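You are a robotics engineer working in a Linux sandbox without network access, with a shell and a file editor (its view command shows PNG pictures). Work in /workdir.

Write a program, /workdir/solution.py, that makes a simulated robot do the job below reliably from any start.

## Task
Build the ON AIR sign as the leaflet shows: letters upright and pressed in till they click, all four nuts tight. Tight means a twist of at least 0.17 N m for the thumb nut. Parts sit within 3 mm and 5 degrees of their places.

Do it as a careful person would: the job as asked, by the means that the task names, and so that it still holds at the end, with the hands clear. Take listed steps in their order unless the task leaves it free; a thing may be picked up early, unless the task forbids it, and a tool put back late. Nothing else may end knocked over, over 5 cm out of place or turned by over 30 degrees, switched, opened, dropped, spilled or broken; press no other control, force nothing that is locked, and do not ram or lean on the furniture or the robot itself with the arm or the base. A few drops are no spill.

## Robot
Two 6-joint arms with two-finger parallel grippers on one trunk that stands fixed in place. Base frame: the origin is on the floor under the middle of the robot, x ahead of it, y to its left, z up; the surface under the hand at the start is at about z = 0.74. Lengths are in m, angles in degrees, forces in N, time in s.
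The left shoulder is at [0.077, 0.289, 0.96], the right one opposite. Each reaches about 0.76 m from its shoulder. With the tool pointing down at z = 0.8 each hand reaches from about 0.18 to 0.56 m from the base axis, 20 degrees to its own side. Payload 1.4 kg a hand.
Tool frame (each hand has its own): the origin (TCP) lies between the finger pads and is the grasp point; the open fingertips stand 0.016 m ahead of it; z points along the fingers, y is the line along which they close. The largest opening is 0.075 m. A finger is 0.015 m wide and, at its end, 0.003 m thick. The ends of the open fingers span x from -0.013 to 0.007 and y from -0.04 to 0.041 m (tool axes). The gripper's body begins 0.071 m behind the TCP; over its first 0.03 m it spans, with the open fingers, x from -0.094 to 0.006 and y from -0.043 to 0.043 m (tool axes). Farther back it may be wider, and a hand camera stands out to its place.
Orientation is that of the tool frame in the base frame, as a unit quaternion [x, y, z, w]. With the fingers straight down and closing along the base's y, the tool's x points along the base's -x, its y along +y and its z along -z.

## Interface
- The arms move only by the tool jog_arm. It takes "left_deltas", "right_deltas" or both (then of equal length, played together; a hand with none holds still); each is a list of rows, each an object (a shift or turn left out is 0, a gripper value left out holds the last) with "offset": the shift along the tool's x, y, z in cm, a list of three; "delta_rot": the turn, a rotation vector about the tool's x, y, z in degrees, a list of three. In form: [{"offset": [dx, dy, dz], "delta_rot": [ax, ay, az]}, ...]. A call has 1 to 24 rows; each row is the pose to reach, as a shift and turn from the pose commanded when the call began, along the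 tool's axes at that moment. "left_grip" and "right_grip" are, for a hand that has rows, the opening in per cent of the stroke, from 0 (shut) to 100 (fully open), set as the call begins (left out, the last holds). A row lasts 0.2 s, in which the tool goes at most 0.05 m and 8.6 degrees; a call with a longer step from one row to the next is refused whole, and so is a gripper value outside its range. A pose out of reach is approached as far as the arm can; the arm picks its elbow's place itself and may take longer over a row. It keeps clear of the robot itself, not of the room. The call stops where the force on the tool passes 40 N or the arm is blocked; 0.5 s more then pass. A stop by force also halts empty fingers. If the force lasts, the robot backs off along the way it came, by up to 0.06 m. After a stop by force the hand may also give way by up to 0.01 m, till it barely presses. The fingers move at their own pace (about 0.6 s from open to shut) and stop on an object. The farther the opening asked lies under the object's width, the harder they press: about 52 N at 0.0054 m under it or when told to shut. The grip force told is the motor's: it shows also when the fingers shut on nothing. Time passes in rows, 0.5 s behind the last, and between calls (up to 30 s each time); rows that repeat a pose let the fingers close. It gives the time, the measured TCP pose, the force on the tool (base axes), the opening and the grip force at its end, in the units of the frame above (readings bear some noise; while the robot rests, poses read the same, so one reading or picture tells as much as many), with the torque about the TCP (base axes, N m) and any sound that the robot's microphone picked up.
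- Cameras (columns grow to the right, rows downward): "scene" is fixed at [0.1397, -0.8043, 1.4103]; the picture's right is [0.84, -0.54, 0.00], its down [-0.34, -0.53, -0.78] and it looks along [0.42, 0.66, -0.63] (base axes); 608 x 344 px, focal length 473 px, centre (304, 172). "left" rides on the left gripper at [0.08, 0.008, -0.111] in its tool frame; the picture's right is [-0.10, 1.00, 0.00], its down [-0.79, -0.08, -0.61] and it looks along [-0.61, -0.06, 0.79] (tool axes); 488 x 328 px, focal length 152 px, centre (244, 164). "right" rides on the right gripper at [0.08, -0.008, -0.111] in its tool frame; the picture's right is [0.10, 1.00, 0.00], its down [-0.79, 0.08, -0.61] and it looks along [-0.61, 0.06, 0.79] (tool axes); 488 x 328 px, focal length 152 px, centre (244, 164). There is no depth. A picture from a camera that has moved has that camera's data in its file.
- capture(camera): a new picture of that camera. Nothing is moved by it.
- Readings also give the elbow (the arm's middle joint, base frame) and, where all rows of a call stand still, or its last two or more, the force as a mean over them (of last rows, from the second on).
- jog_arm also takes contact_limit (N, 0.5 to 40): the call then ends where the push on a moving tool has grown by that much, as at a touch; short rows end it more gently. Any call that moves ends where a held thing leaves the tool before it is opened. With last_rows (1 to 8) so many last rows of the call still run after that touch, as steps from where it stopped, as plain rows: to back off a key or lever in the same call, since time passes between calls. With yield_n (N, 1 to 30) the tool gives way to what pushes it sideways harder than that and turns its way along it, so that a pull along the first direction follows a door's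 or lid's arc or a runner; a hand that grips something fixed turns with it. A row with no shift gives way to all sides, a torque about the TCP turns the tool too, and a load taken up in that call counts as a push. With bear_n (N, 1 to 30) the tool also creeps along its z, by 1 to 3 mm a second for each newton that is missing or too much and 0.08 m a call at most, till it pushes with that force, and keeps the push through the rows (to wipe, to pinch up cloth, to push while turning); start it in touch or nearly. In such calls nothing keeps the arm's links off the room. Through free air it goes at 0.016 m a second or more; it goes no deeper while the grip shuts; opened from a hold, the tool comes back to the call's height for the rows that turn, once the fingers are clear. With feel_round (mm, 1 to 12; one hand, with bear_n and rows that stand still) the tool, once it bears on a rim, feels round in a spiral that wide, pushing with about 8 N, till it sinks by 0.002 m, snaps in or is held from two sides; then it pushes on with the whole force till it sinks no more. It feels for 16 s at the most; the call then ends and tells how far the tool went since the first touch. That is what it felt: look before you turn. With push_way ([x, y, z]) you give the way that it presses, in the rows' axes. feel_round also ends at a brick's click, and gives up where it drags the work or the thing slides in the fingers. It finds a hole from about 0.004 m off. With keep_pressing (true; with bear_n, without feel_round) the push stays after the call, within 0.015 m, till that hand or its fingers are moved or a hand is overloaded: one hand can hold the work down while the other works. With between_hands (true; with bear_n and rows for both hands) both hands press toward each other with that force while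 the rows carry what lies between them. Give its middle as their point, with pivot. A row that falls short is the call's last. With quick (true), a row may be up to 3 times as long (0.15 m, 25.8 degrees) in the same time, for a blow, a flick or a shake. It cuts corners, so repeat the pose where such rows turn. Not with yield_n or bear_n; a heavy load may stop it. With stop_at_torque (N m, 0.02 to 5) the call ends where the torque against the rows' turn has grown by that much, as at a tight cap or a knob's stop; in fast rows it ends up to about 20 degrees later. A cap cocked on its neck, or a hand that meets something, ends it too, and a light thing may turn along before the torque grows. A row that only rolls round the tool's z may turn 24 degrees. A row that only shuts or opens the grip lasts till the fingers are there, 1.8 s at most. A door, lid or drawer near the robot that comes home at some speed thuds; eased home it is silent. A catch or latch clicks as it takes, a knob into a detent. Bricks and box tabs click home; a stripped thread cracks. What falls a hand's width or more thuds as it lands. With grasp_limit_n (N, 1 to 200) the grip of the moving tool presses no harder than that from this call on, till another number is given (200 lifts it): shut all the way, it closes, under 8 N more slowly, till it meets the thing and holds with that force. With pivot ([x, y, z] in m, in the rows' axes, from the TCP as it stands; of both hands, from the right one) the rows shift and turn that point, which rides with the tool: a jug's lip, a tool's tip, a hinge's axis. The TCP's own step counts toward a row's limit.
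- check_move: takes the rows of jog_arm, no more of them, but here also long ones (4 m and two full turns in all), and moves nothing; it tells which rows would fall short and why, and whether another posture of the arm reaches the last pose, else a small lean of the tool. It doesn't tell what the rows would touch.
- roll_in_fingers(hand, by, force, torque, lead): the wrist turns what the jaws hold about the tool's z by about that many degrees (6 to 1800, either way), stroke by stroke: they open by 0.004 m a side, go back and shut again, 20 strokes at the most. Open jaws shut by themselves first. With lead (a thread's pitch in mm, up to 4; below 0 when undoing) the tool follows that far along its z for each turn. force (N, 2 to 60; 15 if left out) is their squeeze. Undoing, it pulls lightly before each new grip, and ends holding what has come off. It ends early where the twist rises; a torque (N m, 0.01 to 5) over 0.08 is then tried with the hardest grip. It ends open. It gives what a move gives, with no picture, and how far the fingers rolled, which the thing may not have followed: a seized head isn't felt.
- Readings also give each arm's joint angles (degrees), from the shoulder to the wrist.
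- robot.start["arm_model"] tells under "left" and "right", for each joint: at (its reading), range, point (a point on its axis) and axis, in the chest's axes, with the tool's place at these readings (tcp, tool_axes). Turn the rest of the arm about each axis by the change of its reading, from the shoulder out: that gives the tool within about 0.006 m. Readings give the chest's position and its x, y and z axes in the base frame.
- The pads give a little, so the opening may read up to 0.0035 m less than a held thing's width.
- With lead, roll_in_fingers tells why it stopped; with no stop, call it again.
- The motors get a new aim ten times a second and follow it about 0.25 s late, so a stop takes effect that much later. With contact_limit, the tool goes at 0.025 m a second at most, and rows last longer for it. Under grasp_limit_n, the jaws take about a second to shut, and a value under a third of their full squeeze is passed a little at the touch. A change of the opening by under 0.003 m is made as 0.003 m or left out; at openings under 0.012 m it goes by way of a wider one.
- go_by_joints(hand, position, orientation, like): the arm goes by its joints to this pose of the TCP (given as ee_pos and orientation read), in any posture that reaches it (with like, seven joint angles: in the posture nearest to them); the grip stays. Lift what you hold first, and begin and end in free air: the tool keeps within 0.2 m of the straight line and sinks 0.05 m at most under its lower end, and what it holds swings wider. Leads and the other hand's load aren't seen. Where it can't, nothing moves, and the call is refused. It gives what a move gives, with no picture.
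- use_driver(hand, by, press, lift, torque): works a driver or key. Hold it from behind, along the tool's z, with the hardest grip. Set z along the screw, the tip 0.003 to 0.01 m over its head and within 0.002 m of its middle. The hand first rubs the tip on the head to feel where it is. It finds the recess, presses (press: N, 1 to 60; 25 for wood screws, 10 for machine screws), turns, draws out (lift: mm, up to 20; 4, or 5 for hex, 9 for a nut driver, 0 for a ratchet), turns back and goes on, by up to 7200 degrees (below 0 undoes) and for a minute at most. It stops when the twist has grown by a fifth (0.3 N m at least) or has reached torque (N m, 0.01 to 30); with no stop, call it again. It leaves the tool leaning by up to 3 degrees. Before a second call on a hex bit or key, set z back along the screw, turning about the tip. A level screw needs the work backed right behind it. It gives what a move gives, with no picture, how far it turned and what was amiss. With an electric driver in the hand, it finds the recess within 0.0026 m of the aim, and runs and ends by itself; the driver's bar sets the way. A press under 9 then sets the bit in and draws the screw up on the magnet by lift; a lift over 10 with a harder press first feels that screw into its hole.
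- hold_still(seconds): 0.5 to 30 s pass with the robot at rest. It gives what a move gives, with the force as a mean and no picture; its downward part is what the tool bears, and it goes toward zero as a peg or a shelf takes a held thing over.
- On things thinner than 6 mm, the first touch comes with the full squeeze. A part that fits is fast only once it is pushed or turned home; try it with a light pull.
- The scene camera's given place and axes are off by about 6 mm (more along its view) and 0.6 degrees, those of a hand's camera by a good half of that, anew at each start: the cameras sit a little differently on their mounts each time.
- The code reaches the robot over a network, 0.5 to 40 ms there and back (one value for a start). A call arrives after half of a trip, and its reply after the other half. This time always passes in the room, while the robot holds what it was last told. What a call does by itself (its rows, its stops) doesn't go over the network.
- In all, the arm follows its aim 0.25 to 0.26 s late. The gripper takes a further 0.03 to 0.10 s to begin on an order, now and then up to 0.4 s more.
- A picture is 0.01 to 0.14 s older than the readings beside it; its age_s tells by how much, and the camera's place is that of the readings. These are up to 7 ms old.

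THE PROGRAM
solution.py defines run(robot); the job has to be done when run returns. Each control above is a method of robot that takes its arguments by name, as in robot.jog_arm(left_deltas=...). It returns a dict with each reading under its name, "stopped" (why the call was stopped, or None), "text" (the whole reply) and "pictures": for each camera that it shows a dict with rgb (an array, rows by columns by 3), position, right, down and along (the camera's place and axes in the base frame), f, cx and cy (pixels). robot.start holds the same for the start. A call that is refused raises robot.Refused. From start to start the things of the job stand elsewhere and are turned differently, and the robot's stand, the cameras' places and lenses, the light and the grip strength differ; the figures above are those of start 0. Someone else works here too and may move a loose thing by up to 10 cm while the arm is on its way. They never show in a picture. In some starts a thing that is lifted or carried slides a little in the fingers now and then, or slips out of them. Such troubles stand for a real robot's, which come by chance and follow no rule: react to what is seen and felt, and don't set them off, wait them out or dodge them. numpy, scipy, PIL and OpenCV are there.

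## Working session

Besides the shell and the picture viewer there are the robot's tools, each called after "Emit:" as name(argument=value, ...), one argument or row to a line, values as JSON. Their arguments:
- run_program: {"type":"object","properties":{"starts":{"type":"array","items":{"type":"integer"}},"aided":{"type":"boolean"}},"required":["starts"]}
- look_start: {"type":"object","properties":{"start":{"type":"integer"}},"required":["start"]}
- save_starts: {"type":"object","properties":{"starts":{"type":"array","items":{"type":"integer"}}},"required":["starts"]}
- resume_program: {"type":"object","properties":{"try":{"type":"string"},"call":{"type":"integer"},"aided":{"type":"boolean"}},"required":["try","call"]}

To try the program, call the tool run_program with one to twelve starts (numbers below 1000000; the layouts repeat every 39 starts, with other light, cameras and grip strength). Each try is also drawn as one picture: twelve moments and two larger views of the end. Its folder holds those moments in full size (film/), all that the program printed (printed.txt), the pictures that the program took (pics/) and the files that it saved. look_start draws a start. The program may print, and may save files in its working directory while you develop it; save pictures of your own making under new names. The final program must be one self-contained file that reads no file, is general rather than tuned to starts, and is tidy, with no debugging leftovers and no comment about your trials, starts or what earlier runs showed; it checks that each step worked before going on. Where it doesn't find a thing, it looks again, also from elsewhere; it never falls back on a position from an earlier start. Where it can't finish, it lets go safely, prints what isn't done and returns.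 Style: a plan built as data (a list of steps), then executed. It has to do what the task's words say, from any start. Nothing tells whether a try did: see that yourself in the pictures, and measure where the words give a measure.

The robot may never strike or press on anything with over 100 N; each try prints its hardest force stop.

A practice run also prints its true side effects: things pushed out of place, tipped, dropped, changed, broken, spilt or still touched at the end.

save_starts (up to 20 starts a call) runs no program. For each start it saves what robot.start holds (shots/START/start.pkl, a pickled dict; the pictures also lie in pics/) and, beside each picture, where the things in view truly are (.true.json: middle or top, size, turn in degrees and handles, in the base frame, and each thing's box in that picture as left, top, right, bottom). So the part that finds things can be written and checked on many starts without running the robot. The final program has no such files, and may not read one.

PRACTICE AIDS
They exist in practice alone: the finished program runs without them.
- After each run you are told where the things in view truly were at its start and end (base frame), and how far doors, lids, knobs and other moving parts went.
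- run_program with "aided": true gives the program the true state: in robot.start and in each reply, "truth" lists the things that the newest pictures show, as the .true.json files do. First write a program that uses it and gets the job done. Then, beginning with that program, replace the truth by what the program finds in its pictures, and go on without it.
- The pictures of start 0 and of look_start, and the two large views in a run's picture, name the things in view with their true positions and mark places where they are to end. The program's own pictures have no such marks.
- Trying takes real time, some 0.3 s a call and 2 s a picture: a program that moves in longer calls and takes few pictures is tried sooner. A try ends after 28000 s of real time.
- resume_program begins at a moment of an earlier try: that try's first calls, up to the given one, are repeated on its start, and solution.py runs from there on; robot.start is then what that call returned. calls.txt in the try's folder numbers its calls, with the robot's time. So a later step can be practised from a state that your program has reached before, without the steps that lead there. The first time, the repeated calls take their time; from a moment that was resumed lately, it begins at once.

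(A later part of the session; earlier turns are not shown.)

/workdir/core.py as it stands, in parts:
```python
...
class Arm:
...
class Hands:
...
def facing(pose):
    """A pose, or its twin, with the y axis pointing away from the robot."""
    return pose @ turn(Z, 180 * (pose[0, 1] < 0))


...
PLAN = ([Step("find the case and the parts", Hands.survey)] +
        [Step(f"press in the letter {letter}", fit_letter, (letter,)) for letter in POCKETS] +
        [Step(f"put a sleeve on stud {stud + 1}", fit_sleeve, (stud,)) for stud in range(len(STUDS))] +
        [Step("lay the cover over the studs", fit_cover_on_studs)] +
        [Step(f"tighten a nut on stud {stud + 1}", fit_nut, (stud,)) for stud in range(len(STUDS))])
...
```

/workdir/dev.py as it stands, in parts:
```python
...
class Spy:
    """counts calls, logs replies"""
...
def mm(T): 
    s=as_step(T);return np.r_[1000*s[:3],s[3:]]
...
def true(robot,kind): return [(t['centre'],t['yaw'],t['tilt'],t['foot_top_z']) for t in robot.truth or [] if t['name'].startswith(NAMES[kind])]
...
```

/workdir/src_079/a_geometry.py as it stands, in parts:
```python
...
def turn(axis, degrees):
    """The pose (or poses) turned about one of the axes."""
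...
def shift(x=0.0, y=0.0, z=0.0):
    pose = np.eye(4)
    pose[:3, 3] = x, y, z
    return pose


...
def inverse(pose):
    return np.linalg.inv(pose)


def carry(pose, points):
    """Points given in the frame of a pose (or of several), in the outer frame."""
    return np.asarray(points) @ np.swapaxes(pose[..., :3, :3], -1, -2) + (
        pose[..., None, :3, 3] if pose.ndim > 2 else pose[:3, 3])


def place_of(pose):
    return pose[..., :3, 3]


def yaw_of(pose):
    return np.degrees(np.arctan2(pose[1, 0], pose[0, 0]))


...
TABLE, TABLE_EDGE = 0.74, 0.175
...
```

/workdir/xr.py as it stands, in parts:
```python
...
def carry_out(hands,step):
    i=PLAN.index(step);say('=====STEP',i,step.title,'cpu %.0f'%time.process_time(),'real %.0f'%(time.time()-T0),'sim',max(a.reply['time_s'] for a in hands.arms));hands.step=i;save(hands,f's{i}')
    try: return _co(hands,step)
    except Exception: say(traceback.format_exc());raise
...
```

Emit:
run_program(
  starts=[36,5,2,32,27,12,4,24,16,18,102,15],
  aided=true,
)

```text
start 36: the program ran to its end; ended at 150 s after 69 calls; force stops 0; side effects: none; picture: runs/081_start36/film.png
truly, at the start (base frame, m): sign case middle [0.355, -0.203, 0.768], turned -98.0 degrees; spacer sleeve middle [0.496, -0.333, 0.75], turned -46.0 degrees; spacer sleeve middle [0.475, -0.45, 0.75], turned 70.0 degrees; spacer sleeve middle [0.272, -0.421, 0.75], turned -114.0 degrees; spacer sleeve middle [0.522, -0.491, 0.75], turned 39.0 degrees; clear cover middle [0.497, -0.109, 0.802], turned -94.0 degrees; red letter tile middle [0.46, 0.29, 0.749], turned -46.0 degrees; orange letter tile middle [0.273, 0.213, 0.749], turned 42.0 degrees; yellow letter tile middle [0.572, 0.111, 0.749], turned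 33.0 degrees; green letter tile middle [0.363, 0.134, 0.749], turned 142.0 degrees; blue letter tile middle [0.492, 0.141, 0.749], turned 129.0 degrees; thumb nut middle [0.552, -0.341, 0.747], turned -92.0 degrees; thumb nut middle [0.388, -0.506, 0.747], turned 103.0 degrees; thumb nut middle [0.519, -0.427, 0.747], turned -112.0 degrees; thumb nut middle [0.344, -0.421, 0.747], turned 168.0 degrees; cover stand middle [0.497, -0.109, 0.752], turned -94.0 degrees
truly, at the end (base frame, m): sign case middle [0.355, -0.203, 0.768], turned -98.0 degrees; spacer sleeve middle [0.496, -0.333, 0.75], turned -46.0 degrees; spacer sleeve middle [0.475, -0.45, 0.75], turned 70.0 degrees; spacer sleeve middle [0.272, -0.421, 0.75], turned -114.0 degrees; spacer sleeve middle [0.522, -0.491, 0.75], turned 39.0 degrees; clear cover middle [0.36, -0.204, 0.798], turned -99.0 degrees; red letter tile middle [0.46, 0.29, 0.749], turned -46.0 degrees; orange letter tile middle [0.273, 0.213, 0.749], turned 42.0 degrees; yellow letter tile middle [0.572, 0.111, 0.749], turned 33.0 degrees; green letter tile middle [0.363, 0.134, 0.749], turned 142.0 degrees; blue letter tile middle [0.492, 0.141, 0.749], turned 129.0 degrees; thumb nut middle [0.552, -0.341, 0.747], turned -92.0 degrees; thumb nut middle [0.388, -0.506, 0.747], turned 103.0 degrees; thumb nut middle [0.519, -0.427, 0.747], turned -112.0 degrees; thumb nut middle [0.344, -0.421, 0.747], turned 168.0 degrees; cover stand middle [0.499, -0.109, 0.752], turned -94.0 degrees
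LANDED ('right', [28, 12], -40) [ 0.32  5.09 58.  ] yaw -1.0 tilt 158

start 5: the program ran to its end; ended at 153 s after 73 calls; force stops 0; side effects: none; picture: runs/081_start5/film.png
truly, at the start (base frame, m): sign case middle [0.355, -0.085, 0.768], turned -87.0 degrees; spacer sleeve middle [0.185, -0.357, 0.75], turned -55.0 degrees; spacer sleeve middle [0.237, -0.344, 0.75], turned 5.0 degrees; spacer sleeve middle [0.19, -0.13, 0.75], turned 160.0 degrees; spacer sleeve middle [0.556, -0.248, 0.75], turned 165.0 degrees; clear cover middle [0.473, -0.083, 0.802], turned -89.0 degrees; red letter tile middle [0.215, -0.033, 0.749], turned -60.0 degrees; orange letter tile middle [0.536, 0.082, 0.749], turned 179.0 degrees; yellow letter tile middle [0.557, -0.107, 0.749], turned 3.0 degrees; green letter tile middle [0.313, 0.272, 0.749], turned 175.0 degrees; blue letter tile middle [0.22, 0.138, 0.749], turned -139.0 degrees; thumb nut middle [0.346, -0.352, 0.747], turned 165.0 degrees; thumb nut middle [0.369, -0.445, 0.747], turned -30.0 degrees; thumb nut middle [0.298, -0.353, 0.747], turned 9.0 degrees; thumb nut middle [0.48, -0.383, 0.747], turned -158.0 degrees; cover stand middle [0.473, -0.083, 0.752], turned -89.0 degrees
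truly, at the end (base frame, m): sign case middle [0.355, -0.085, 0.768], turned -87.0 degrees; spacer sleeve middle [0.185, -0.357, 0.75], turned -55.0 degrees; spacer sleeve middle [0.237, -0.344, 0.75], turned 5.0 degrees; spacer sleeve middle [0.556, -0.248, 0.75], turned 165.0 degrees; clear cover middle [0.357, -0.085, 0.785], turned -87.0 degrees; red letter tile middle [0.215, -0.033, 0.749], turned -60.0 degrees; orange letter tile middle [0.536, 0.082, 0.749], turned 179.0 degrees; yellow letter tile middle [0.557, -0.107, 0.749], turned 3.0 degrees; green letter tile middle [0.313, 0.272, 0.749], turned 175.0 degrees; blue letter tile middle [0.22, 0.138, 0.749], turned -139.0 degrees; thumb nut middle [0.346, -0.352, 0.747], turned 165.0 degrees; thumb nut middle [0.369, -0.445, 0.747], turned -30.0 degrees; thumb nut middle [0.298, -0.353, 0.747], turned 9.0 degrees; thumb nut middle [0.48, -0.383, 0.747], turned -158.0 degrees; cover stand middle [0.471, -0.083, 0.752], turned -89.0 degrees; sign leaflet middle [0.716, -0.216, 0.873], turned -87.0 degrees
LANDED ('right', [32, 12], 0) [ 0.09  2.   45.  ] yaw 0.0 tilt 158

start 2: the program ran to its end; ended at 156 s after 73 calls; force stops 0; side effects: none; picture: runs/081_start2/film.png
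truly, at the start (base frame, m): sign case middle [0.357, -0.099, 0.768], turned -91.0 degrees; spacer sleeve middle [0.252, 0.036, 0.75], turned 129.0 degrees; spacer sleeve middle [0.264, -0.202, 0.75], turned 138.0 degrees; spacer sleeve middle [0.193, -0.105, 0.75], turned 35.0 degrees; spacer sleeve middle [0.379, -0.425, 0.75], turned 100.0 degrees; clear cover middle [0.462, -0.104, 0.802], turned -88.0 degrees; red letter tile middle [0.44, 0.135, 0.749], turned 80.0 degrees; orange letter tile middle [0.27, 0.259, 0.749], turned 10.0 degrees; yellow letter tile middle [0.455, 0.251, 0.749], turned -43.0 degrees; green letter tile middle [0.343, 0.355, 0.749], turned -18.0 degrees; blue letter tile middle [0.241, 0.161, 0.749], turned -20.0 degrees; thumb nut middle [0.365, -0.369, 0.747], turned 90.0 degrees; thumb nut middle [0.442, -0.441, 0.747], turned -174.0 degrees; thumb nut middle [0.531, 0.001, 0.747], turned -157.0 degrees; thumb nut middle [0.298, -0.387, 0.747], turned 173.0 degrees; cover stand middle [0.462, -0.104, 0.752], turned -88.0 degrees
truly, at the end (base frame, m): sign case middle [0.357, -0.098, 0.768], turned -91.0 degrees; spacer sleeve middle [0.252, 0.036, 0.75], turned 129.0 degrees; spacer sleeve middle [0.264, -0.202, 0.75], turned 138.0 degrees; spacer sleeve middle [0.193, -0.105, 0.75], turned 35.0 degrees; spacer sleeve middle [0.379, -0.425, 0.75], turned 100.0 degrees; clear cover middle [0.359, -0.098, 0.785], turned -91.0 degrees; red letter tile middle [0.44, 0.135, 0.749], turned 80.0 degrees; orange letter tile middle [0.27, 0.259, 0.749], turned 10.0 degrees; yellow letter tile middle [0.455, 0.251, 0.749], turned -43.0 degrees; green letter tile middle [0.343, 0.355, 0.749], turned -18.0 degrees; blue letter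 tile middle [0.241, 0.161, 0.749], turned -20.0 degrees; thumb nut middle [0.365, -0.369, 0.747], turned 90.0 degrees; thumb nut middle [0.442, -0.441, 0.747], turned -174.0 degrees; thumb nut middle [0.531, 0.001, 0.747], turned -157.0 degrees; thumb nut middle [0.298, -0.387, 0.747], turned 173.0 degrees; cover stand middle [0.461, -0.104, 0.752], turned -88.0 degrees
LANDED ('right', [32, 12], 0) [-0.07  2.   45.  ] yaw 0.0 tilt 158

start 32: the program ran to its end; ended at 151 s after 69 calls; force stops 0; side effects: none; picture: runs/081_start32/film.png
truly, at the start (base frame, m): sign case middle [0.35, -0.12, 0.768], turned -93.0 degrees; spacer sleeve middle [0.255, -0.173, 0.75], turned -95.0 degrees; spacer sleeve middle [0.396, -0.37, 0.75], turned 130.0 degrees; spacer sleeve middle [0.566, -0.27, 0.75], turned -74.0 degrees; spacer sleeve middle [0.194, -0.376, 0.75], turned -47.0 degrees; clear cover middle [0.486, -0.203, 0.802], turned -89.0 degrees; red letter tile middle [0.473, 0.107, 0.749], turned -2.0 degrees; orange letter tile middle [0.566, -0.074, 0.749], turned -159.0 degrees; yellow letter tile middle [0.288, 0.182, 0.749], turned 157.0 degrees; green letter tile middle [0.382, 0.273, 0.749], turned -161.0 degrees; blue letter tile middle [0.226, 0.001, 0.749], turned 174.0 degrees; thumb nut middle [0.192, -0.242, 0.747], turned 66.0 degrees; thumb nut middle [0.242, -0.087, 0.747], turned 5.0 degrees; thumb nut middle [0.358, -0.412, 0.747], turned -85.0 degrees; thumb nut middle [0.308, -0.389, 0.747], turned 103.0 degrees; cover stand middle [0.486, -0.203, 0.752], turned -89.0 degrees
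truly, at the end (base frame, m): sign case middle [0.35, -0.12, 0.768], turned -93.0 degrees; spacer sleeve middle [0.255, -0.173, 0.75], turned -95.0 degrees; spacer sleeve middle [0.396, -0.37, 0.75], turned 130.0 degrees; spacer sleeve middle [0.194, -0.376, 0.75], turned -47.0 degrees; clear cover middle [0.353, -0.119, 0.785], turned -93.0 degrees; red letter tile middle [0.473, 0.107, 0.749], turned -2.0 degrees; orange letter tile middle [0.566, -0.074, 0.749], turned -159.0 degrees; yellow letter tile middle [0.288, 0.182, 0.749], turned 157.0 degrees; green letter tile middle [0.382, 0.273, 0.749], turned -161.0 degrees; blue letter tile middle [0.226, 0.001, 0.749], turned 174.0 degrees; thumb nut middle [0.192, -0.242, 0.747], turned 66.0 degrees; thumb nut middle [0.242, -0.087, 0.747], turned 5.0 degrees; thumb nut middle [0.358, -0.412, 0.747], turned -85.0 degrees; thumb nut middle [0.308, -0.389, 0.747], turned 103.0 degrees; cover stand middle [0.485, -0.203, 0.752], turned -89.0 degrees; sign leaflet middle [0.733, -0.308, 0.873], turned -91.0 degrees
LANDED ('right', [28, 12], 0) [-1.13  2.95 45.  ] yaw 0.0 tilt 158

start 27: the program ran to its end; ended at 149 s after 69 calls; force stops 0; side effects: none; picture: runs/081_start27/film.png
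truly, at the start (base frame, m): sign case middle [0.367, -0.071, 0.768], turned -90.0 degrees; spacer sleeve middle [0.515, -0.233, 0.75], turned 10.0 degrees; spacer sleeve middle [0.304, -0.287, 0.75], turned -121.0 degrees; spacer sleeve middle [0.4, -0.428, 0.75], turned 0.0 degrees; spacer sleeve middle [0.268, -0.34, 0.75], turned 142.0 degrees; clear cover middle [0.499, -0.012, 0.802], turned -88.0 degrees; red letter tile middle [0.378, 0.413, 0.749], turned 106.0 degrees; orange letter tile middle [0.578, 0.12, 0.749], turned -12.0 degrees; yellow letter tile middle [0.403, 0.277, 0.749], turned 89.0 degrees; green letter tile middle [0.24, 0.181, 0.749], turned -24.0 degrees; blue letter tile middle [0.314, 0.315, 0.749], turned -2.0 degrees; thumb nut middle [0.246, -0.238, 0.747], turned -124.0 degrees; thumb nut middle [0.345, -0.369, 0.747], turned 157.0 degrees; thumb nut middle [0.504, -0.486, 0.747], turned -121.0 degrees; thumb nut middle [0.4, -0.348, 0.747], turned 10.0 degrees; cover stand middle [0.499, -0.012, 0.752], turned -88.0 degrees
truly, at the end (base frame, m): sign case middle [0.367, -0.071, 0.768], turned -90.0 degrees; spacer sleeve middle [0.532, -0.23, 0.75], turned 17.0 degrees; spacer sleeve middle [0.304, -0.287, 0.75], turned -121.0 degrees; spacer sleeve middle [0.4, -0.428, 0.75], turned 0.0 degrees; spacer sleeve middle [0.268, -0.34, 0.75], turned 142.0 degrees; clear cover middle [0.416, -0.074, 0.763], turned -73.0 degrees; red letter tile middle [0.378, 0.413, 0.749], turned 106.0 degrees; orange letter tile middle [0.578, 0.12, 0.749], turned -12.0 degrees; yellow letter tile middle [0.403, 0.277, 0.749], turned 89.0 degrees; green letter tile middle [0.24, 0.181, 0.749], turned -24.0 degrees; blue letter tile middle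 [0.314, 0.315, 0.749], turned -2.0 degrees; thumb nut middle [0.246, -0.238, 0.747], turned -124.0 degrees; thumb nut middle [0.345, -0.369, 0.747], turned 157.0 degrees; thumb nut middle [0.504, -0.486, 0.747], turned -121.0 degrees; thumb nut middle [0.4, -0.348, 0.747], turned 10.0 degrees; cover stand middle [0.506, -0.004, 0.752], turned -81.0 degrees
LANDED ('left', [28, 12], 0) [ 2.4  49.03 23.  ] yaw 17.0 tilt 180

start 12: the program ran to its end; ended at 157 s after 73 calls; force stops 0; side effects: none; picture: runs/081_start12/film.png
truly, at the start (base frame, m): sign case middle [0.371, -0.068, 0.768], turned 88.0 degrees; spacer sleeve middle [0.463, -0.325, 0.75], turned -172.0 degrees; spacer sleeve middle [0.307, -0.3, 0.75], turned -87.0 degrees; spacer sleeve middle [0.239, -0.229, 0.75], turned -99.0 degrees; spacer sleeve middle [0.438, -0.402, 0.75], turned 150.0 degrees; clear cover middle [0.515, -0.098, 0.802], turned -97.0 degrees; red letter tile middle [0.354, 0.322, 0.749], turned -82.0 degrees; orange letter tile middle [0.49, 0.29, 0.749], turned -71.0 degrees; yellow letter tile middle [0.577, 0.143, 0.749], turned -179.0 degrees; green letter tile middle [0.271, 0.185, 0.749], turned -136.0 degrees; blue letter tile middle [0.398, 0.179, 0.749], turned -131.0 degrees; thumb nut middle [0.299, -0.412, 0.747], turned 66.0 degrees; thumb nut middle [0.227, -0.176, 0.747], turned 7.0 degrees; thumb nut middle [0.24, -0.276, 0.747], turned -127.0 degrees; thumb nut middle [0.357, -0.462, 0.747], turned -31.0 degrees; cover stand middle [0.515, -0.098, 0.752], turned -97.0 degrees
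truly, at the end (base frame, m): sign case middle [0.371, -0.068, 0.768], turned 88.0 degrees; spacer sleeve middle [0.463, -0.325, 0.75], turned -172.0 degrees; spacer sleeve middle [0.307, -0.3, 0.75], turned -87.0 degrees; spacer sleeve middle [0.239, -0.229, 0.75], turned -99.0 degrees; spacer sleeve middle [0.438, -0.402, 0.75], turned 150.0 degrees; clear cover middle [0.382, -0.067, 0.796], turned -95.0 degrees; red letter tile middle [0.354, 0.322, 0.749], turned -82.0 degrees; orange letter tile middle [0.49, 0.29, 0.749], turned -71.0 degrees; yellow letter tile middle [0.577, 0.143, 0.749], turned -179.0 degrees; green letter tile middle [0.271, 0.185, 0.749], turned -136.0 degrees; blue letter tile middle [0.398, 0.179, 0.749], turned -131.0 degrees; thumb nut middle [0.299, -0.412, 0.747], turned 66.0 degrees; thumb nut middle [0.227, -0.176, 0.747], turned 7.0 degrees; thumb nut middle [0.24, -0.276, 0.747], turned -127.0 degrees; thumb nut middle [0.357, -0.462, 0.747], turned -31.0 degrees; cover stand middle [0.51, -0.098, 0.752], turned -97.0 degrees
LANDED ('right', [28, 12], 0) [-1.23 10.98 56.  ] yaw -3.0 tilt 158

start 4: the program ran to its end; ended at 147 s after 71 calls; force stops 0; side effects: none; picture: runs/081_start4/film.png
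truly, at the start (base frame, m): sign case middle [0.37, 0.048, 0.768], turned -90.0 degrees; spacer sleeve middle [0.57, -0.164, 0.75], turned -127.0 degrees; spacer sleeve middle [0.24, -0.082, 0.75], turned -135.0 degrees; spacer sleeve middle [0.554, -0.11, 0.75], turned 138.0 degrees; spacer sleeve middle [0.489, -0.334, 0.75], turned -36.0 degrees; clear cover middle [0.481, 0.023, 0.802], turned -88.0 degrees; red letter tile middle [0.284, 0.444, 0.749], turned 63.0 degrees; orange letter tile middle [0.226, 0.134, 0.749], turned -59.0 degrees; yellow letter tile middle [0.584, 0.132, 0.749], turned 50.0 degrees; green letter tile middle [0.401, 0.443, 0.749], turned -87.0 degrees; blue letter tile middle [0.274, 0.284, 0.749], turned 135.0 degrees; thumb nut middle [0.466, -0.208, 0.747], turned -131.0 degrees; thumb nut middle [0.609, -0.118, 0.747], turned -109.0 degrees; thumb nut middle [0.302, -0.238, 0.747], turned 102.0 degrees; thumb nut middle [0.388, -0.248, 0.747], turned 20.0 degrees; cover stand middle [0.481, 0.023, 0.752], turned -88.0 degrees
truly, at the end (base frame, m): sign case middle [0.369, 0.048, 0.768], turned -89.0 degrees; spacer sleeve middle [0.57, -0.164, 0.75], turned -127.0 degrees; spacer sleeve middle [0.554, -0.11, 0.75], turned 138.0 degrees; spacer sleeve middle [0.489, -0.334, 0.75], turned -36.0 degrees; clear cover middle [0.372, 0.047, 0.785], turned -89.0 degrees; red letter tile middle [0.284, 0.444, 0.749], turned 63.0 degrees; orange letter tile middle [0.226, 0.134, 0.749], turned -59.0 degrees; yellow letter tile middle [0.584, 0.132, 0.749], turned 50.0 degrees; green letter tile middle [0.401, 0.443, 0.749], turned -87.0 degrees; blue letter tile middle [0.274, 0.284, 0.749], turned 135.0 degrees; thumb nut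 middle [0.466, -0.208, 0.747], turned -131.0 degrees; thumb nut middle [0.609, -0.118, 0.747], turned -109.0 degrees; thumb nut middle [0.302, -0.238, 0.747], turned 102.0 degrees; thumb nut middle [0.388, -0.248, 0.747], turned 20.0 degrees; cover stand middle [0.479, 0.023, 0.752], turned -88.0 degrees; sign leaflet middle [0.756, -0.149, 0.873], turned -90.0 degrees
LANDED ('left', [28, 12], -20) [ 1.03  2.99 45.  ] yaw 0.0 tilt 158

start 24: the program ran to its end; ended at 149 s after 71 calls; force stops 0; side effects: none; picture: runs/081_start24/film.png
truly, at the start (base frame, m): sign case middle [0.318, 0.069, 0.768], turned 73.0 degrees; spacer sleeve middle [0.441, -0.266, 0.75], turned -24.0 degrees; spacer sleeve middle [0.274, -0.434, 0.75], turned 8.0 degrees; spacer sleeve middle [0.367, -0.161, 0.75], turned 85.0 degrees; spacer sleeve middle [0.291, -0.254, 0.75], turned 25.0 degrees; clear cover middle [0.478, 0.006, 0.802], turned -90.0 degrees; red letter tile middle [0.317, 0.339, 0.749], turned 53.0 degrees; orange letter tile middle [0.562, 0.178, 0.749], turned 122.0 degrees; yellow letter tile middle [0.601, 0.278, 0.749], turned 160.0 degrees; green letter tile middle [0.396, 0.331, 0.749], turned 15.0 degrees; blue letter tile middle [0.204, 0.309, 0.749], turned -115.0 degrees; thumb nut middle [0.422, -0.445, 0.747], turned -17.0 degrees; thumb nut middle [0.538, -0.151, 0.747], turned 164.0 degrees; thumb nut middle [0.531, -0.259, 0.747], turned -69.0 degrees; thumb nut middle [0.533, -0.196, 0.747], turned 1.0 degrees; cover stand middle [0.478, 0.006, 0.752], turned -90.0 degrees
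truly, at the end (base frame, m): sign case middle [0.318, 0.07, 0.768], turned 72.0 degrees; spacer sleeve middle [0.441, -0.266, 0.75], turned -24.0 degrees; spacer sleeve middle [0.274, -0.434, 0.75], turned 8.0 degrees; spacer sleeve middle [0.367, -0.161, 0.75], turned 85.0 degrees; spacer sleeve middle [0.291, -0.254, 0.75], turned 25.0 degrees; clear cover middle [0.321, 0.069, 0.787], turned -108.0 degrees; red letter tile middle [0.317, 0.339, 0.749], turned 53.0 degrees; orange letter tile middle [0.562, 0.178, 0.749], turned 122.0 degrees; yellow letter tile middle [0.601, 0.278, 0.749], turned 160.0 degrees; green letter tile middle [0.396, 0.331, 0.749], turned 15.0 degrees; blue letter tile middle [0.204, 0.309, 0.749], turned -115.0 degrees; thumb nut middle [0.422, -0.445, 0.747], turned -17.0 degrees; thumb nut middle [0.538, -0.151, 0.747], turned 164.0 degrees; thumb nut middle [0.531, -0.259, 0.747], turned -69.0 degrees; thumb nut middle [0.533, -0.196, 0.747], turned 1.0 degrees; cover stand middle [0.472, 0.008, 0.752], turned -89.0 degrees
LANDED ('left', [28, 12], -80) [ 0.08  3.16 47.  ] yaw 0.0 tilt 158

start 16: the program ran to its end; ended at 149 s after 69 calls; force stops 0; side effects: none; picture: runs/081_start16/film.png
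truly, at the start (base frame, m): sign case middle [0.417, 0.02, 0.768], turned -89.0 degrees; spacer sleeve middle [0.307, -0.068, 0.75], turned 22.0 degrees; spacer sleeve middle [0.424, -0.21, 0.75], turned -70.0 degrees; spacer sleeve middle [0.28, 0.065, 0.75], turned -4.0 degrees; spacer sleeve middle [0.482, -0.275, 0.75], turned -22.0 degrees; clear cover middle [0.547, -0.012, 0.802], turned -77.0 degrees; red letter tile middle [0.275, 0.246, 0.749], turned -8.0 degrees; orange letter tile middle [0.472, 0.256, 0.749], turned -85.0 degrees; yellow letter tile middle [0.269, 0.454, 0.749], turned 24.0 degrees; green letter tile middle [0.429, 0.357, 0.749], turned 172.0 degrees; blue letter tile middle [0.635, 0.211, 0.749], turned 168.0 degrees; thumb nut middle [0.271, -0.017, 0.747], turned -49.0 degrees; thumb nut middle [0.399, -0.275, 0.747], turned 142.0 degrees; thumb nut middle [0.286, -0.155, 0.747], turned 23.0 degrees; thumb nut middle [0.285, -0.239, 0.747], turned 165.0 degrees; cover stand middle [0.547, -0.012, 0.752], turned -77.0 degrees
truly, at the end (base frame, m): sign case middle [0.417, 0.02, 0.768], turned -89.0 degrees; spacer sleeve middle [0.307, -0.068, 0.75], turned 22.0 degrees; spacer sleeve middle [0.424, -0.21, 0.75], turned -70.0 degrees; spacer sleeve middle [0.28, 0.065, 0.75], turned -4.0 degrees; spacer sleeve middle [0.482, -0.275, 0.75], turned -22.0 degrees; clear cover middle [0.419, 0.019, 0.785], turned -89.0 degrees; red letter tile middle [0.275, 0.246, 0.749], turned -8.0 degrees; orange letter tile middle [0.472, 0.256, 0.749], turned -85.0 degrees; yellow letter tile middle [0.269, 0.454, 0.749], turned 24.0 degrees; green letter tile middle [0.429, 0.357, 0.749], turned 172.0 degrees; blue letter tile middle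 [0.635, 0.211, 0.749], turned 168.0 degrees; thumb nut middle [0.271, -0.017, 0.747], turned -49.0 degrees; thumb nut middle [0.399, -0.275, 0.747], turned 142.0 degrees; thumb nut middle [0.286, -0.155, 0.747], turned 23.0 degrees; thumb nut middle [0.285, -0.239, 0.747], turned 165.0 degrees; cover stand middle [0.539, -0.012, 0.752], turned -77.0 degrees
LANDED ('left', [24, 12], -20) [ 1.01  2.   45.  ] yaw 0.0 tilt 158

start 18: the program ran to its end; ended at 154 s after 71 calls; force stops 0; side effects: none; picture: runs/081_start18/film.png
truly, at the start (base frame, m): sign case middle [0.403, -0.046, 0.768], turned -85.0 degrees; spacer sleeve middle [0.47, -0.409, 0.75], turned 101.0 degrees; spacer sleeve middle [0.258, -0.129, 0.75], turned -125.0 degrees; spacer sleeve middle [0.25, -0.2, 0.75], turned 36.0 degrees; spacer sleeve middle [0.379, -0.512, 0.75], turned -75.0 degrees; clear cover middle [0.551, -0.085, 0.802], turned -86.0 degrees; red letter tile middle [0.28, 0.194, 0.749], turned 18.0 degrees; orange letter tile middle [0.267, -0.007, 0.749], turned 45.0 degrees; yellow letter tile middle [0.554, 0.178, 0.749], turned -79.0 degrees; green letter tile middle [0.294, 0.286, 0.749], turned 162.0 degrees; blue letter tile middle [0.52, 0.288, 0.749], turned 55.0 degrees; thumb nut middle [0.62, -0.117, 0.747], turned -129.0 degrees; thumb nut middle [0.362, -0.361, 0.747], turned -33.0 degrees; thumb nut middle [0.208, -0.102, 0.747], turned 124.0 degrees; thumb nut middle [0.563, -0.375, 0.747], turned 142.0 degrees; cover stand middle [0.551, -0.085, 0.752], turned -86.0 degrees
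truly, at the end (base frame, m): sign case middle [0.403, -0.046, 0.768], turned -85.0 degrees; spacer sleeve middle [0.47, -0.409, 0.75], turned 101.0 degrees; spacer sleeve middle [0.258, -0.129, 0.75], turned -125.0 degrees; spacer sleeve middle [0.25, -0.2, 0.75], turned 36.0 degrees; spacer sleeve middle [0.379, -0.512, 0.75], turned -75.0 degrees; clear cover middle [0.405, -0.045, 0.785], turned -85.0 degrees; red letter tile middle [0.28, 0.194, 0.749], turned 18.0 degrees; orange letter tile middle [0.267, -0.007, 0.749], turned 45.0 degrees; yellow letter tile middle [0.554, 0.178, 0.749], turned -79.0 degrees; blue letter tile middle [0.52, 0.288, 0.749], turned 55.0 degrees; thumb nut middle [0.62, -0.117, 0.747], turned -129.0 degrees; thumb nut middle [0.362, -0.361, 0.747], turned -33.0 degrees; thumb nut middle [0.208, -0.102, 0.747], turned 124.0 degrees; thumb nut middle [0.563, -0.375, 0.747], turned 142.0 degrees; cover stand middle [0.545, -0.09, 0.752], turned -86.0 degrees; sign leaflet middle [0.769, -0.183, 0.873], turned -89.0 degrees
LANDED ('right', [24, 12], 0) [-0.82  2.08 45.  ] yaw 0.0 tilt 158

start 102: the program ran to its end; ended at 155 s after 75 calls; force stops 0; side effects: none; picture: runs/081_start102/film.png
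truly, at the start (base frame, m): sign case middle [0.318, 0.069, 0.768], turned 73.0 degrees; spacer sleeve middle [0.441, -0.266, 0.75], turned -24.0 degrees; spacer sleeve middle [0.274, -0.433, 0.75], turned 8.0 degrees; spacer sleeve middle [0.367, -0.161, 0.75], turned 85.0 degrees; spacer sleeve middle [0.291, -0.254, 0.75], turned 25.0 degrees; clear cover middle [0.478, 0.006, 0.802], turned -90.0 degrees; red letter tile middle [0.317, 0.34, 0.749], turned 53.0 degrees; orange letter tile middle [0.562, 0.178, 0.749], turned 122.0 degrees; yellow letter tile middle [0.601, 0.279, 0.749], turned 160.0 degrees; green letter tile middle [0.396, 0.331, 0.749], turned 15.0 degrees; blue letter tile middle [0.204, 0.309, 0.749], turned -115.0 degrees; thumb nut middle [0.422, -0.445, 0.747], turned -17.0 degrees; thumb nut middle [0.538, -0.15, 0.747], turned 164.0 degrees; thumb nut middle [0.531, -0.259, 0.747], turned -69.0 degrees; thumb nut middle [0.533, -0.196, 0.747], turned 1.0 degrees; cover stand middle [0.478, 0.006, 0.752], turned -90.0 degrees
truly, at the end (base frame, m): sign case middle [0.318, 0.069, 0.768], turned 73.0 degrees; spacer sleeve middle [0.441, -0.266, 0.75], turned -24.0 degrees; spacer sleeve middle [0.274, -0.433, 0.75], turned 8.0 degrees; spacer sleeve middle [0.367, -0.161, 0.75], turned 85.0 degrees; spacer sleeve middle [0.291, -0.254, 0.75], turned 25.0 degrees; clear cover middle [0.328, 0.067, 0.796], turned -110.0 degrees; red letter tile middle [0.317, 0.34, 0.749], turned 53.0 degrees; orange letter tile middle [0.562, 0.178, 0.749], turned 122.0 degrees; yellow letter tile middle [0.601, 0.279, 0.749], turned 160.0 degrees; green letter tile middle [0.396, 0.331, 0.749], turned 15.0 degrees; blue letter tile middle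 [0.204, 0.309, 0.749], turned -115.0 degrees; thumb nut middle [0.422, -0.445, 0.747], turned -17.0 degrees; thumb nut middle [0.538, -0.15, 0.747], turned 164.0 degrees; thumb nut middle [0.531, -0.259, 0.747], turned -69.0 degrees; thumb nut middle [0.533, -0.196, 0.747], turned 1.0 degrees; cover stand middle [0.468, 0.008, 0.752], turned -90.0 degrees
LANDED ('left', [28, 12], -80) [-0.99 10.15 56.  ] yaw -3.0 tilt 158

start 15: the program ran to its end; ended at 158 s after 77 calls; force stops 0; side effects: none; picture: runs/081_start15/film.png
truly, at the start (base frame, m): sign case middle [0.42, -0.046, 0.768], turned -92.0 degrees; spacer sleeve middle [0.391, -0.383, 0.75], turned -162.0 degrees; spacer sleeve middle [0.456, -0.361, 0.75], turned -90.0 degrees; spacer sleeve middle [0.568, -0.231, 0.75], turned -179.0 degrees; spacer sleeve middle [0.528, -0.285, 0.75], turned 19.0 degrees; clear cover middle [0.546, 0.01, 0.802], turned -102.0 degrees; red letter tile middle [0.385, 0.354, 0.749], turned 69.0 degrees; orange letter tile middle [0.657, 0.22, 0.749], turned 161.0 degrees; yellow letter tile middle [0.266, 0.304, 0.749], turned 77.0 degrees; green letter tile middle [0.521, 0.236, 0.749], turned -118.0 degrees; blue letter tile middle [0.292, 0.167, 0.749], turned -124.0 degrees; thumb nut middle [0.492, -0.45, 0.747], turned 101.0 degrees; thumb nut middle [0.226, -0.01, 0.747], turned 16.0 degrees; thumb nut middle [0.43, -0.306, 0.747], turned 11.0 degrees; thumb nut middle [0.259, -0.085, 0.747], turned 167.0 degrees; cover stand middle [0.546, 0.01, 0.752], turned -102.0 degrees
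truly, at the end (base frame, m): sign case middle [0.42, -0.046, 0.768], turned -92.0 degrees; spacer sleeve middle [0.391, -0.383, 0.75], turned -162.0 degrees; spacer sleeve middle [0.456, -0.361, 0.75], turned -90.0 degrees; spacer sleeve middle [0.568, -0.231, 0.75], turned -179.0 degrees; spacer sleeve middle [0.528, -0.285, 0.75], turned 19.0 degrees; clear cover middle [0.422, -0.046, 0.785], turned -92.0 degrees; red letter tile middle [0.385, 0.354, 0.749], turned 69.0 degrees; orange letter tile middle [0.657, 0.22, 0.749], turned 161.0 degrees; green letter tile middle [0.521, 0.236, 0.749], turned -118.0 degrees; thumb nut middle [0.492, -0.45, 0.747], turned 101.0 degrees; thumb nut middle [0.226, -0.01, 0.747], turned 16.0 degrees; thumb nut middle [0.43, -0.306, 0.747], turned 11.0 degrees; thumb nut middle [0.259, -0.085, 0.747], turned 167.0 degrees; cover stand middle [0.537, 0.008, 0.752], turned -102.0 degrees; sign leaflet middle [0.751, -0.108, 0.873], turned -96.0 degrees
LANDED ('right', [24, 12], 20) [-0.06  2.   45.  ] yaw 0.0 tilt 158
```

```bash
cd /workdir && sed -n '/STEP 10/,$p' runs/081_start27/log.txt | cut -c1-330
```

```text
=====STEP 10 lay the cover over the studs cpu 46 real 288 sim 64.1
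CHECKPOINT s10 40
COVERWAY left [  0.   -46.72   0.    29.58 110.4  110.4 ] 0
  #41 95.1 jog_ l n=1 {'grasp_limit_n': 200, 'left_grip': 48.0} [265.  420.2 926.7] F [1.02, 0.51, 0.07] w 0.036 T 0.01 
  #42 99.2 jog_ l n=18  [496.9 -12.2 885. ] F [-3.4, 1.31, -0.84] w 0.036 T 0.02 
  #43 102.5 jog_ r n=13  [ 564.7 -199.6  891. ] F [-1.05, 0.08, 0.04] w 0.075 T -0.01 
  #44 capture 19
  #45 105.7 jog_ r n=13  [ 270.5 -422.5  929.2] F [1.22, -0.48, 0.07] w 0.075 T -0.04 
  #46 107.6 jog_ l n=7  [499.4 -14.5 850.4] F [0.2, 0.6, 0.9] w 0.036 T 0.01 
  #47 109.2 jog_ l n=5 {'grasp_limit_n': 200, 'left_grip': 0.0} [497.6 -14.7 850. ] F [-0.7, 0.76, 1.25] w 0.0048 T 0.02 
  #48 110.7 jog_ l n=5  [494.4 -10.3 870.8] F [-2.3, 0.8, -2.3] w 0.0048 T 0.0 
  #49 115.4 jog_ l n=20  [327.3 -67.8 852.7] F [0.6, 0.4, -0.8] w 0.0048 T -0.01 
  #50 118.2 jog_ r n=11  [ 375.  -177.3  935.6] F [-1.43, -0.21, -0.38] w 0.075 T 0.01 
  #51 capture 20
COVER right [ -3.79   2.82  90.92 -29.06   1.26  -0.05] holes z [32.62 67.59 25.88 60.85] TRUE cover ([0.37, -0.068, 0.828], -91.0, 151, [0.796, 0.86]) case ([0.367, -0.071, 0.768], -90.0) [([0.494, -0.011, 0.752], -88.0, 0)]
  #52 119.5 jog_ l n=3  [329.9 -71.9 865.4] F [0.0, 2.1, -2.7] w 0.0048 T 0.0 
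  #53 121.5 jog_ l n=7  [330.5 -70.1 849.7] F [-0.31, 0.0, -1.22] w 0.0048 T -0.01 
ALIGHT (True, array([1.82, 0.47])) (2.7s)
  #54 capture 21
COVER right [ -0.38   5.45  88.63 -28.22   0.48   0.17] holes z [28.82 62.86 25.99 60.03] TRUE cover ([0.373, -0.071, 0.826], -90.0, 152, [0.797, 0.854]) case ([0.367, -0.071, 0.768], -90.0) [([0.494, -0.011, 0.752], -88.0, 0)]
  #55 122.8 jog_ l n=3  [330.3 -72.2 858.1] F [0.3, -0.5, -3.2] w 0.0048 T 0.0 
  #56 124.8 jog_ l n=7  [329.6 -71.  842.1] F [-0.19, -0.02, -0.87] w 0.0048 T 0.0 
ALIGHT (True, array([0.71, 0.03])) (2.7s)
  #57 127.5 jog_ r n=11  [ 268.9 -420.7  929.3] F [1.26, -0.79, 0.35] w 0.075 T -0.05 
  #58 128.7 jog_ l n=3  [330.7 -71.7 837.9] F [-1.1, 1.1, 0.0] w 0.0048 T 0.2 
  #59 130.2 jog_ l n=5  [329.  -72.3 830.4] F [-0.1, 1.7, 1.4] w 0.0048 T 0.17 
  #60 131.3 jog_ l n=3 {'left_grip': 17.027286128114703} [326.6 -72.9 825.1] F [-0.2, -0.9, -0.8] w 0.0127 T 0.0 
  #61 132.5 jog_ l n=3 {'left_grip': 44.684857418743135} [330.1 -75.9 833.7] F [-0.5, -0.6, -0.9] w 0.0337 T 0.03 
  #62 133.6 jog_ l n=3 {'left_grip': 72.34242870937157} [336.4 -78.8 840.6] F [0.9, 1.0, -1.0] w 0.0538 T 0.05 
  #63 134.8 jog_ l n=3 {'left_grip': 100.0} [340.1 -76.2 836.7] F [-0.6, -0.1, -0.5] w 0.0748 T -0.01 
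  #64 136.1 jog_ l n=4  [341.3 -75.4 831.2] F [0.2, 0.1, -0.2] w 0.0748 T -0.05 
  #65 137.6 jog_ l n=5  [315.9 -71.7 820.5] F [0.7, 0.4, -0.8] w 0.0748 T 0.0 
  #66 139.6 jog_ l n=7  [317.4 -71.9 871.2] F [0.8, -0.7, -1.3] w 0.0748 T 0.02 
  #67 144.3 jog_ l n=21  [263.1 417.  928.2] F [-0.31, 0.2, -1.33] w 0.0748 T 0.03 
  #68 148.6 jog_ l n=18  [366.9 -44.8 862.4] F [-1.08, 0.48, 0.34] w 0.0748 T -0.04 
  #69 capture 22
Traceback (most recent call last):
  File "solution.py", line 2948, in carry_out
    try: return _co(hands,step)
                ~~~^^^^^^^^^^^^
  File "solution.py", line 2834, in carry_out
    step.action(hands, *step.arguments)
    ~~~~~~~~~~~^^^^^^^^^^^^^^^^^^^^^^^^
  File "solution.py", line 2669, in fit_cover_on_studs
    seat_cover(hands)
    ~~~~~~~~~~^^^^^^^
  File "solution.py", line 2986, in seat_cover
    print('LANDED',hands.laid,1000*carry(inverse(C),t[0]),'yaw %.1f'%((t[1]-c[1]+90)%180-90),'tilt',t[2]);raise KeyError
                                                                                                          ^^^^^^^^^^^^^^
KeyError
```

View /workdir/runs/081_start27/film.png

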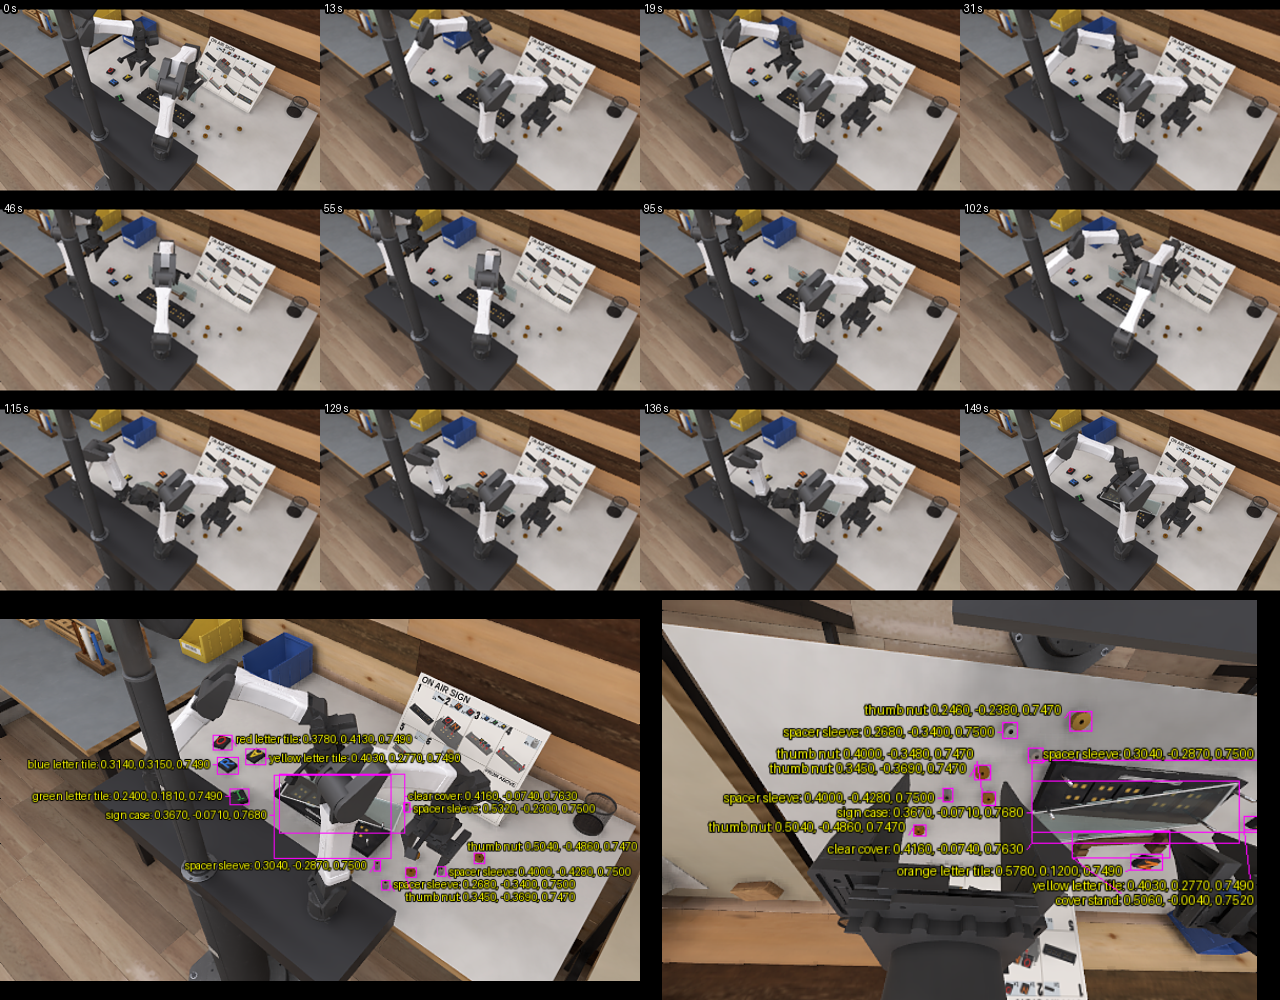

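```bash
cd /workdir && sed -n 118,291p src/a_geometry.py | cut -c1-200 | head -120; cat > x11.py <<'E'
_send=Arm.send
TR=[]
def send(arm,*a,**k):
    r=_send(arm,*a,**k)
    if TR and arm is TR[0] and TR[2]:
        rb=arm.robot;t=rb.r.capture(camera='scene')['truth'];rb.truth=t
        c=true(rb,'case');t=true(rb,'cover')
        if c and t:
            c,t=c[0],t[0];C=shift(*c[0][:2],TABLE)@turn(Z,yaw_of(facing(TR[1].bench.case)))
            print('w %.1f F'%(1000*arm.opening),arm.force.round(1),'T',arm.twist,(1000*carry(inverse(C),t[0])).round(),'yaw %.0f'%((t[1]-c[1]+90)%180-90),'tilt',180-t[2],'tool',(1000*carry(inverse(C),place_of(arm.tool))).round())
    return r
Arm.send=send
_rest=Hands.rest
def rest(h,arm):
    _rest(h,arm)
    if TR and TR[3]: TR[2]=1
Hands.rest=rest
_sc2=see_cover
def see_cover(*a):
    TR[3]=1;return _sc2(*a)
def seat_cover(hands): raise KeyError
_lc=lay_cover
def lay_cover(h,arm):
    print(arm.name,[int(a) for a in arm.load.laying],mm(inverse(arm.load.pose)).round());TR[:]=[arm,h,0,0];_lc(h,arm);TR.clear()
def run(robot):
    h=Hands(Spy(robot))
    try:
        carry_out(h,PLAN[0]);carry_out(h,PLAN[10])
    except KeyError: pass
E
python3 build.py dev.py xc.py xr.py x11.py
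```

```text
    for a, b in zip(line[:-1], line[1:]):
        count = max(1, round(norm(b - a) / spacing))
        points.append(a + np.outer((np.arange(count) + 0.5) / count, b - a))
        directions.append(np.tile((b - a) / (norm(b - a) + 1e-12), (count, 1)))
    return np.vstack(points), np.vstack(directions)


# ---------------------------------------------------------------------------------------------
# The kit. Each part's origin is under its middle; x runs along the words, y up the letters.
# ---------------------------------------------------------------------------------------------

TABLE, TABLE_EDGE = 0.74, 0.175
CASE_TOP = 0.022
CASE = box_corners((-0.180, -0.054, 0.0043), (0.180, 0.054, CASE_TOP))
POCKET_FLOOR = 0.018
POCKETS = {"O": -0.116, "N": -0.064, "A": 0.012, "I": 0.064, "R": 0.116}
PADS = np.array([(x, y, 0.0181) for x in (-0.00836, 0.00836) for y in (-0.0132, 0.0132)])
PAD_WIDTH = 0.008
STUDS = [(x, y) for x in (-0.162, 0.162) for y in (0.036, -0.036)]
STUD_TOP = 0.057
STUD = box_corners((-0.003, -0.003, 0), (0.003, 0.003, STUD_TOP))
THREAD_START, THREAD_PITCH = 0.052, 0.001

TILE_HEIGHT = 0.014
TILE = box_corners((-0.021, -0.026, 0), (0.021, 0.026, TILE_HEIGHT))
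TUBE_HEIGHT = 0.0169
TUBE_WIDTH = 0.0052
STROKES_MM = {
    "O": [[(12 * np.cos(a), 18 * np.sin(a)) for a in np.linspace(0, 2 * np.pi, 25)]],
    "N": [[(-11, -18), (-11, 18), (11, -18), (11, 18)]],
    "A": [[(-13, -18), (0, 18), (13, -18)], [(-8.5, -6), (8.5, -6)]],
    "I": [[(0, -18), (0, 18)], [(-8, 18), (8, 18)], [(-8, -18), (8, -18)]],
    "R": [[(-11, -18), (-11, 18), (2, 18), (8, 15.5), (11, 9), (8, 2), (2, -1), (-11, -1)],
          [(-1, -1), (11, -18)]],
}
STROKES = {letter: [np.c_[np.array(line) / 1000, np.full(len(line), TUBE_HEIGHT)] for line in lines]
           for letter, lines in STROKES_MM.items()}
SAME_UPSIDE_DOWN = "ONI"
LETTER_COLOURS = {"O": (0.95, 0.37, 0.37), "N": (1.05, 0.65, 0.35), "A": (1.12, 1.03, 0.42),
                  "I": (0.43, 0.87, 0.52), "R": (0.40, 0.68, 1.09)}
BRASS = (1.0, 0.65, 0.15)


@dataclass(frozen=True)
class Ring:
    """A round part with a bore; below `waist` it narrows to the radius of its collar."""
    radius: float
    height: float
    bore: float
    waist: float = 0.0
    collar: float = 0.0

    @property
    def drums(self):
        """Its cylinders from the foot up, each as a radius and the heights of both ends."""
        return [(self.collar, 0, self.waist)] * (self.waist > 0) + [(self.radius, self.waist, self.height)]

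    def lowest(self, pose):
        """The height of its lowest point in a pose."""
        return min(carry(pose, circle(radius, z))[:, Z].min() for radius, *ends in self.drums for z in ends)


RINGS = {"sleeve": Ring(0.009, 0.020, 0.0035), "nut": Ring(0.0123, 0.015, 0.003, 0.004, 0.007)}

COVER_THICKNESS = 0.005
COVER_WEIGHT = 2.3
COVER = box_corners((-0.180, -0.054, -COVER_THICKNESS / 2), (0.180, 0.054, COVER_THICKNESS / 2))
PANE = box_corners((-0.1755, -0.0495, COVER_THICKNESS / 2), (0.1755, 0.0495, COVER_THICKNESS / 2))[::2]
BORDER = [box_corners((*low, COVER[0, 2]), (*high, COVER[-1, 2])) * (sign, sign, 1) for sign in (-1, 1)
          for low, high in (((-0.18, 0.049), (0.18, 0.054)), ((0.175, -0.054), (0.18, 0.054)))]
COVER_IN_STAND = shift(z=0.062) @ turn(X, -90)
COVER_SEAT = CASE_TOP + RINGS["sleeve"].height
NUT_SEAT = 0.046
STAND = box_corners((-0.102, -0.028, 0), (0.102, 0.028, 0.024))
STAND_BAR = box_corners((-0.078, -0.012, 0), (0.078, 0.012, 0.008))
STAND_PIECES = [STAND_BAR] + [box_corners((x - 0.012, -0.028, 0), (x + 0.012, 0.028, 0.024)) for x in (-0.09, 0.09)]
LEAFLET = box_corners((0, -0.215, 0), (0.04, 0.215, 0.305))
LEAFLET_LEAN = 30

# ---------------------------------------------------------------------------------------------
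# The arms as built. Joints: base, shoulder, elbow, wrist pitch, wrist yaw, wrist roll.
# ---------------------------------------------------------------------------------------------

SIDES = {"left": 1.0, "right": -1.0}
UPPER_ARM, FOREARM, WRIST, HAND = (0, 0, 0.264), (0.245, 0, 0.06), (0, 0, -0.074), (-0.044, 0, -0.1663)
JOINT_LOW = np.array([-100.0, -88, 19, -88, 2, -118])
JOINT_HIGH = np.array([100.0, 118, 175, 88, 178, 118])
DOWN = turn(Y, 180)
STROKE = 0.075


def foot_of(side):
    return np.array([0.06, 0.3 * side, 0.96])


def forward(side, joints):
    """The tool pose, and the places of shoulder, elbow, wrist pitch and wrist yaw."""
    q = np.moveaxis(np.asarray(joints, float), -1, 0)
    shoulder = shift(*foot_of(side)) @ turn(Z, -side * q[0]) @ shift(0.02)
    elbow = shoulder @ turn(Y, q[1]) @ shift(*UPPER_ARM)
    pitch = elbow @ turn(Y, q[2] - 90) @ shift(*FOREARM)
    yaw = pitch @ turn(Y, q[3] - 90) @ shift(*WRIST)
    tool = yaw @ turn(X, side * (q[4] - 90)) @ turn(Z, side * q[5]) @ shift(*HAND) @ DOWN
    return tool, np.stack([place_of(link) for link in (shoulder, elbow, pitch, yaw)], axis=-2)


def backward(side, tool):
    """The joint angles for a tool pose (or several); NaN where it is out of reach."""
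    wrist = tool @ DOWN @ inverse(shift(*HAND))
    x, y, z = np.moveaxis(place_of(wrist) - foot_of(side), -1, 0)
    heading = np.degrees(np.arctan2(y, x))
    local = turn(Z, -heading) @ wrist
    yaw = np.arcsin(np.clip(-local[..., 1, 2], -1, 1))
    pitch = np.arctan2(local[..., 0, 2], local[..., 2, 2])
    roll = np.arctan2(local[..., 1, 0], local[..., 1, 1])
    out, up = np.hypot(x, y) - 0.02 - WRIST[2] * np.sin(pitch), z - WRIST[2] * np.cos(pitch)
    upper, fore = norm(UPPER_ARM), norm(FOREARM)
    cosine = (out ** 2 + up ** 2 - upper ** 2 - fore ** 2) / (2 * upper * fore)
    bend = np.arccos(np.where(np.abs(cosine) < 1, cosine, np.nan))
    shoulder = np.degrees(np.arctan2(out, up) - np.arctan2(fore * np.sin(bend), upper + fore * cosine))
import ok
```

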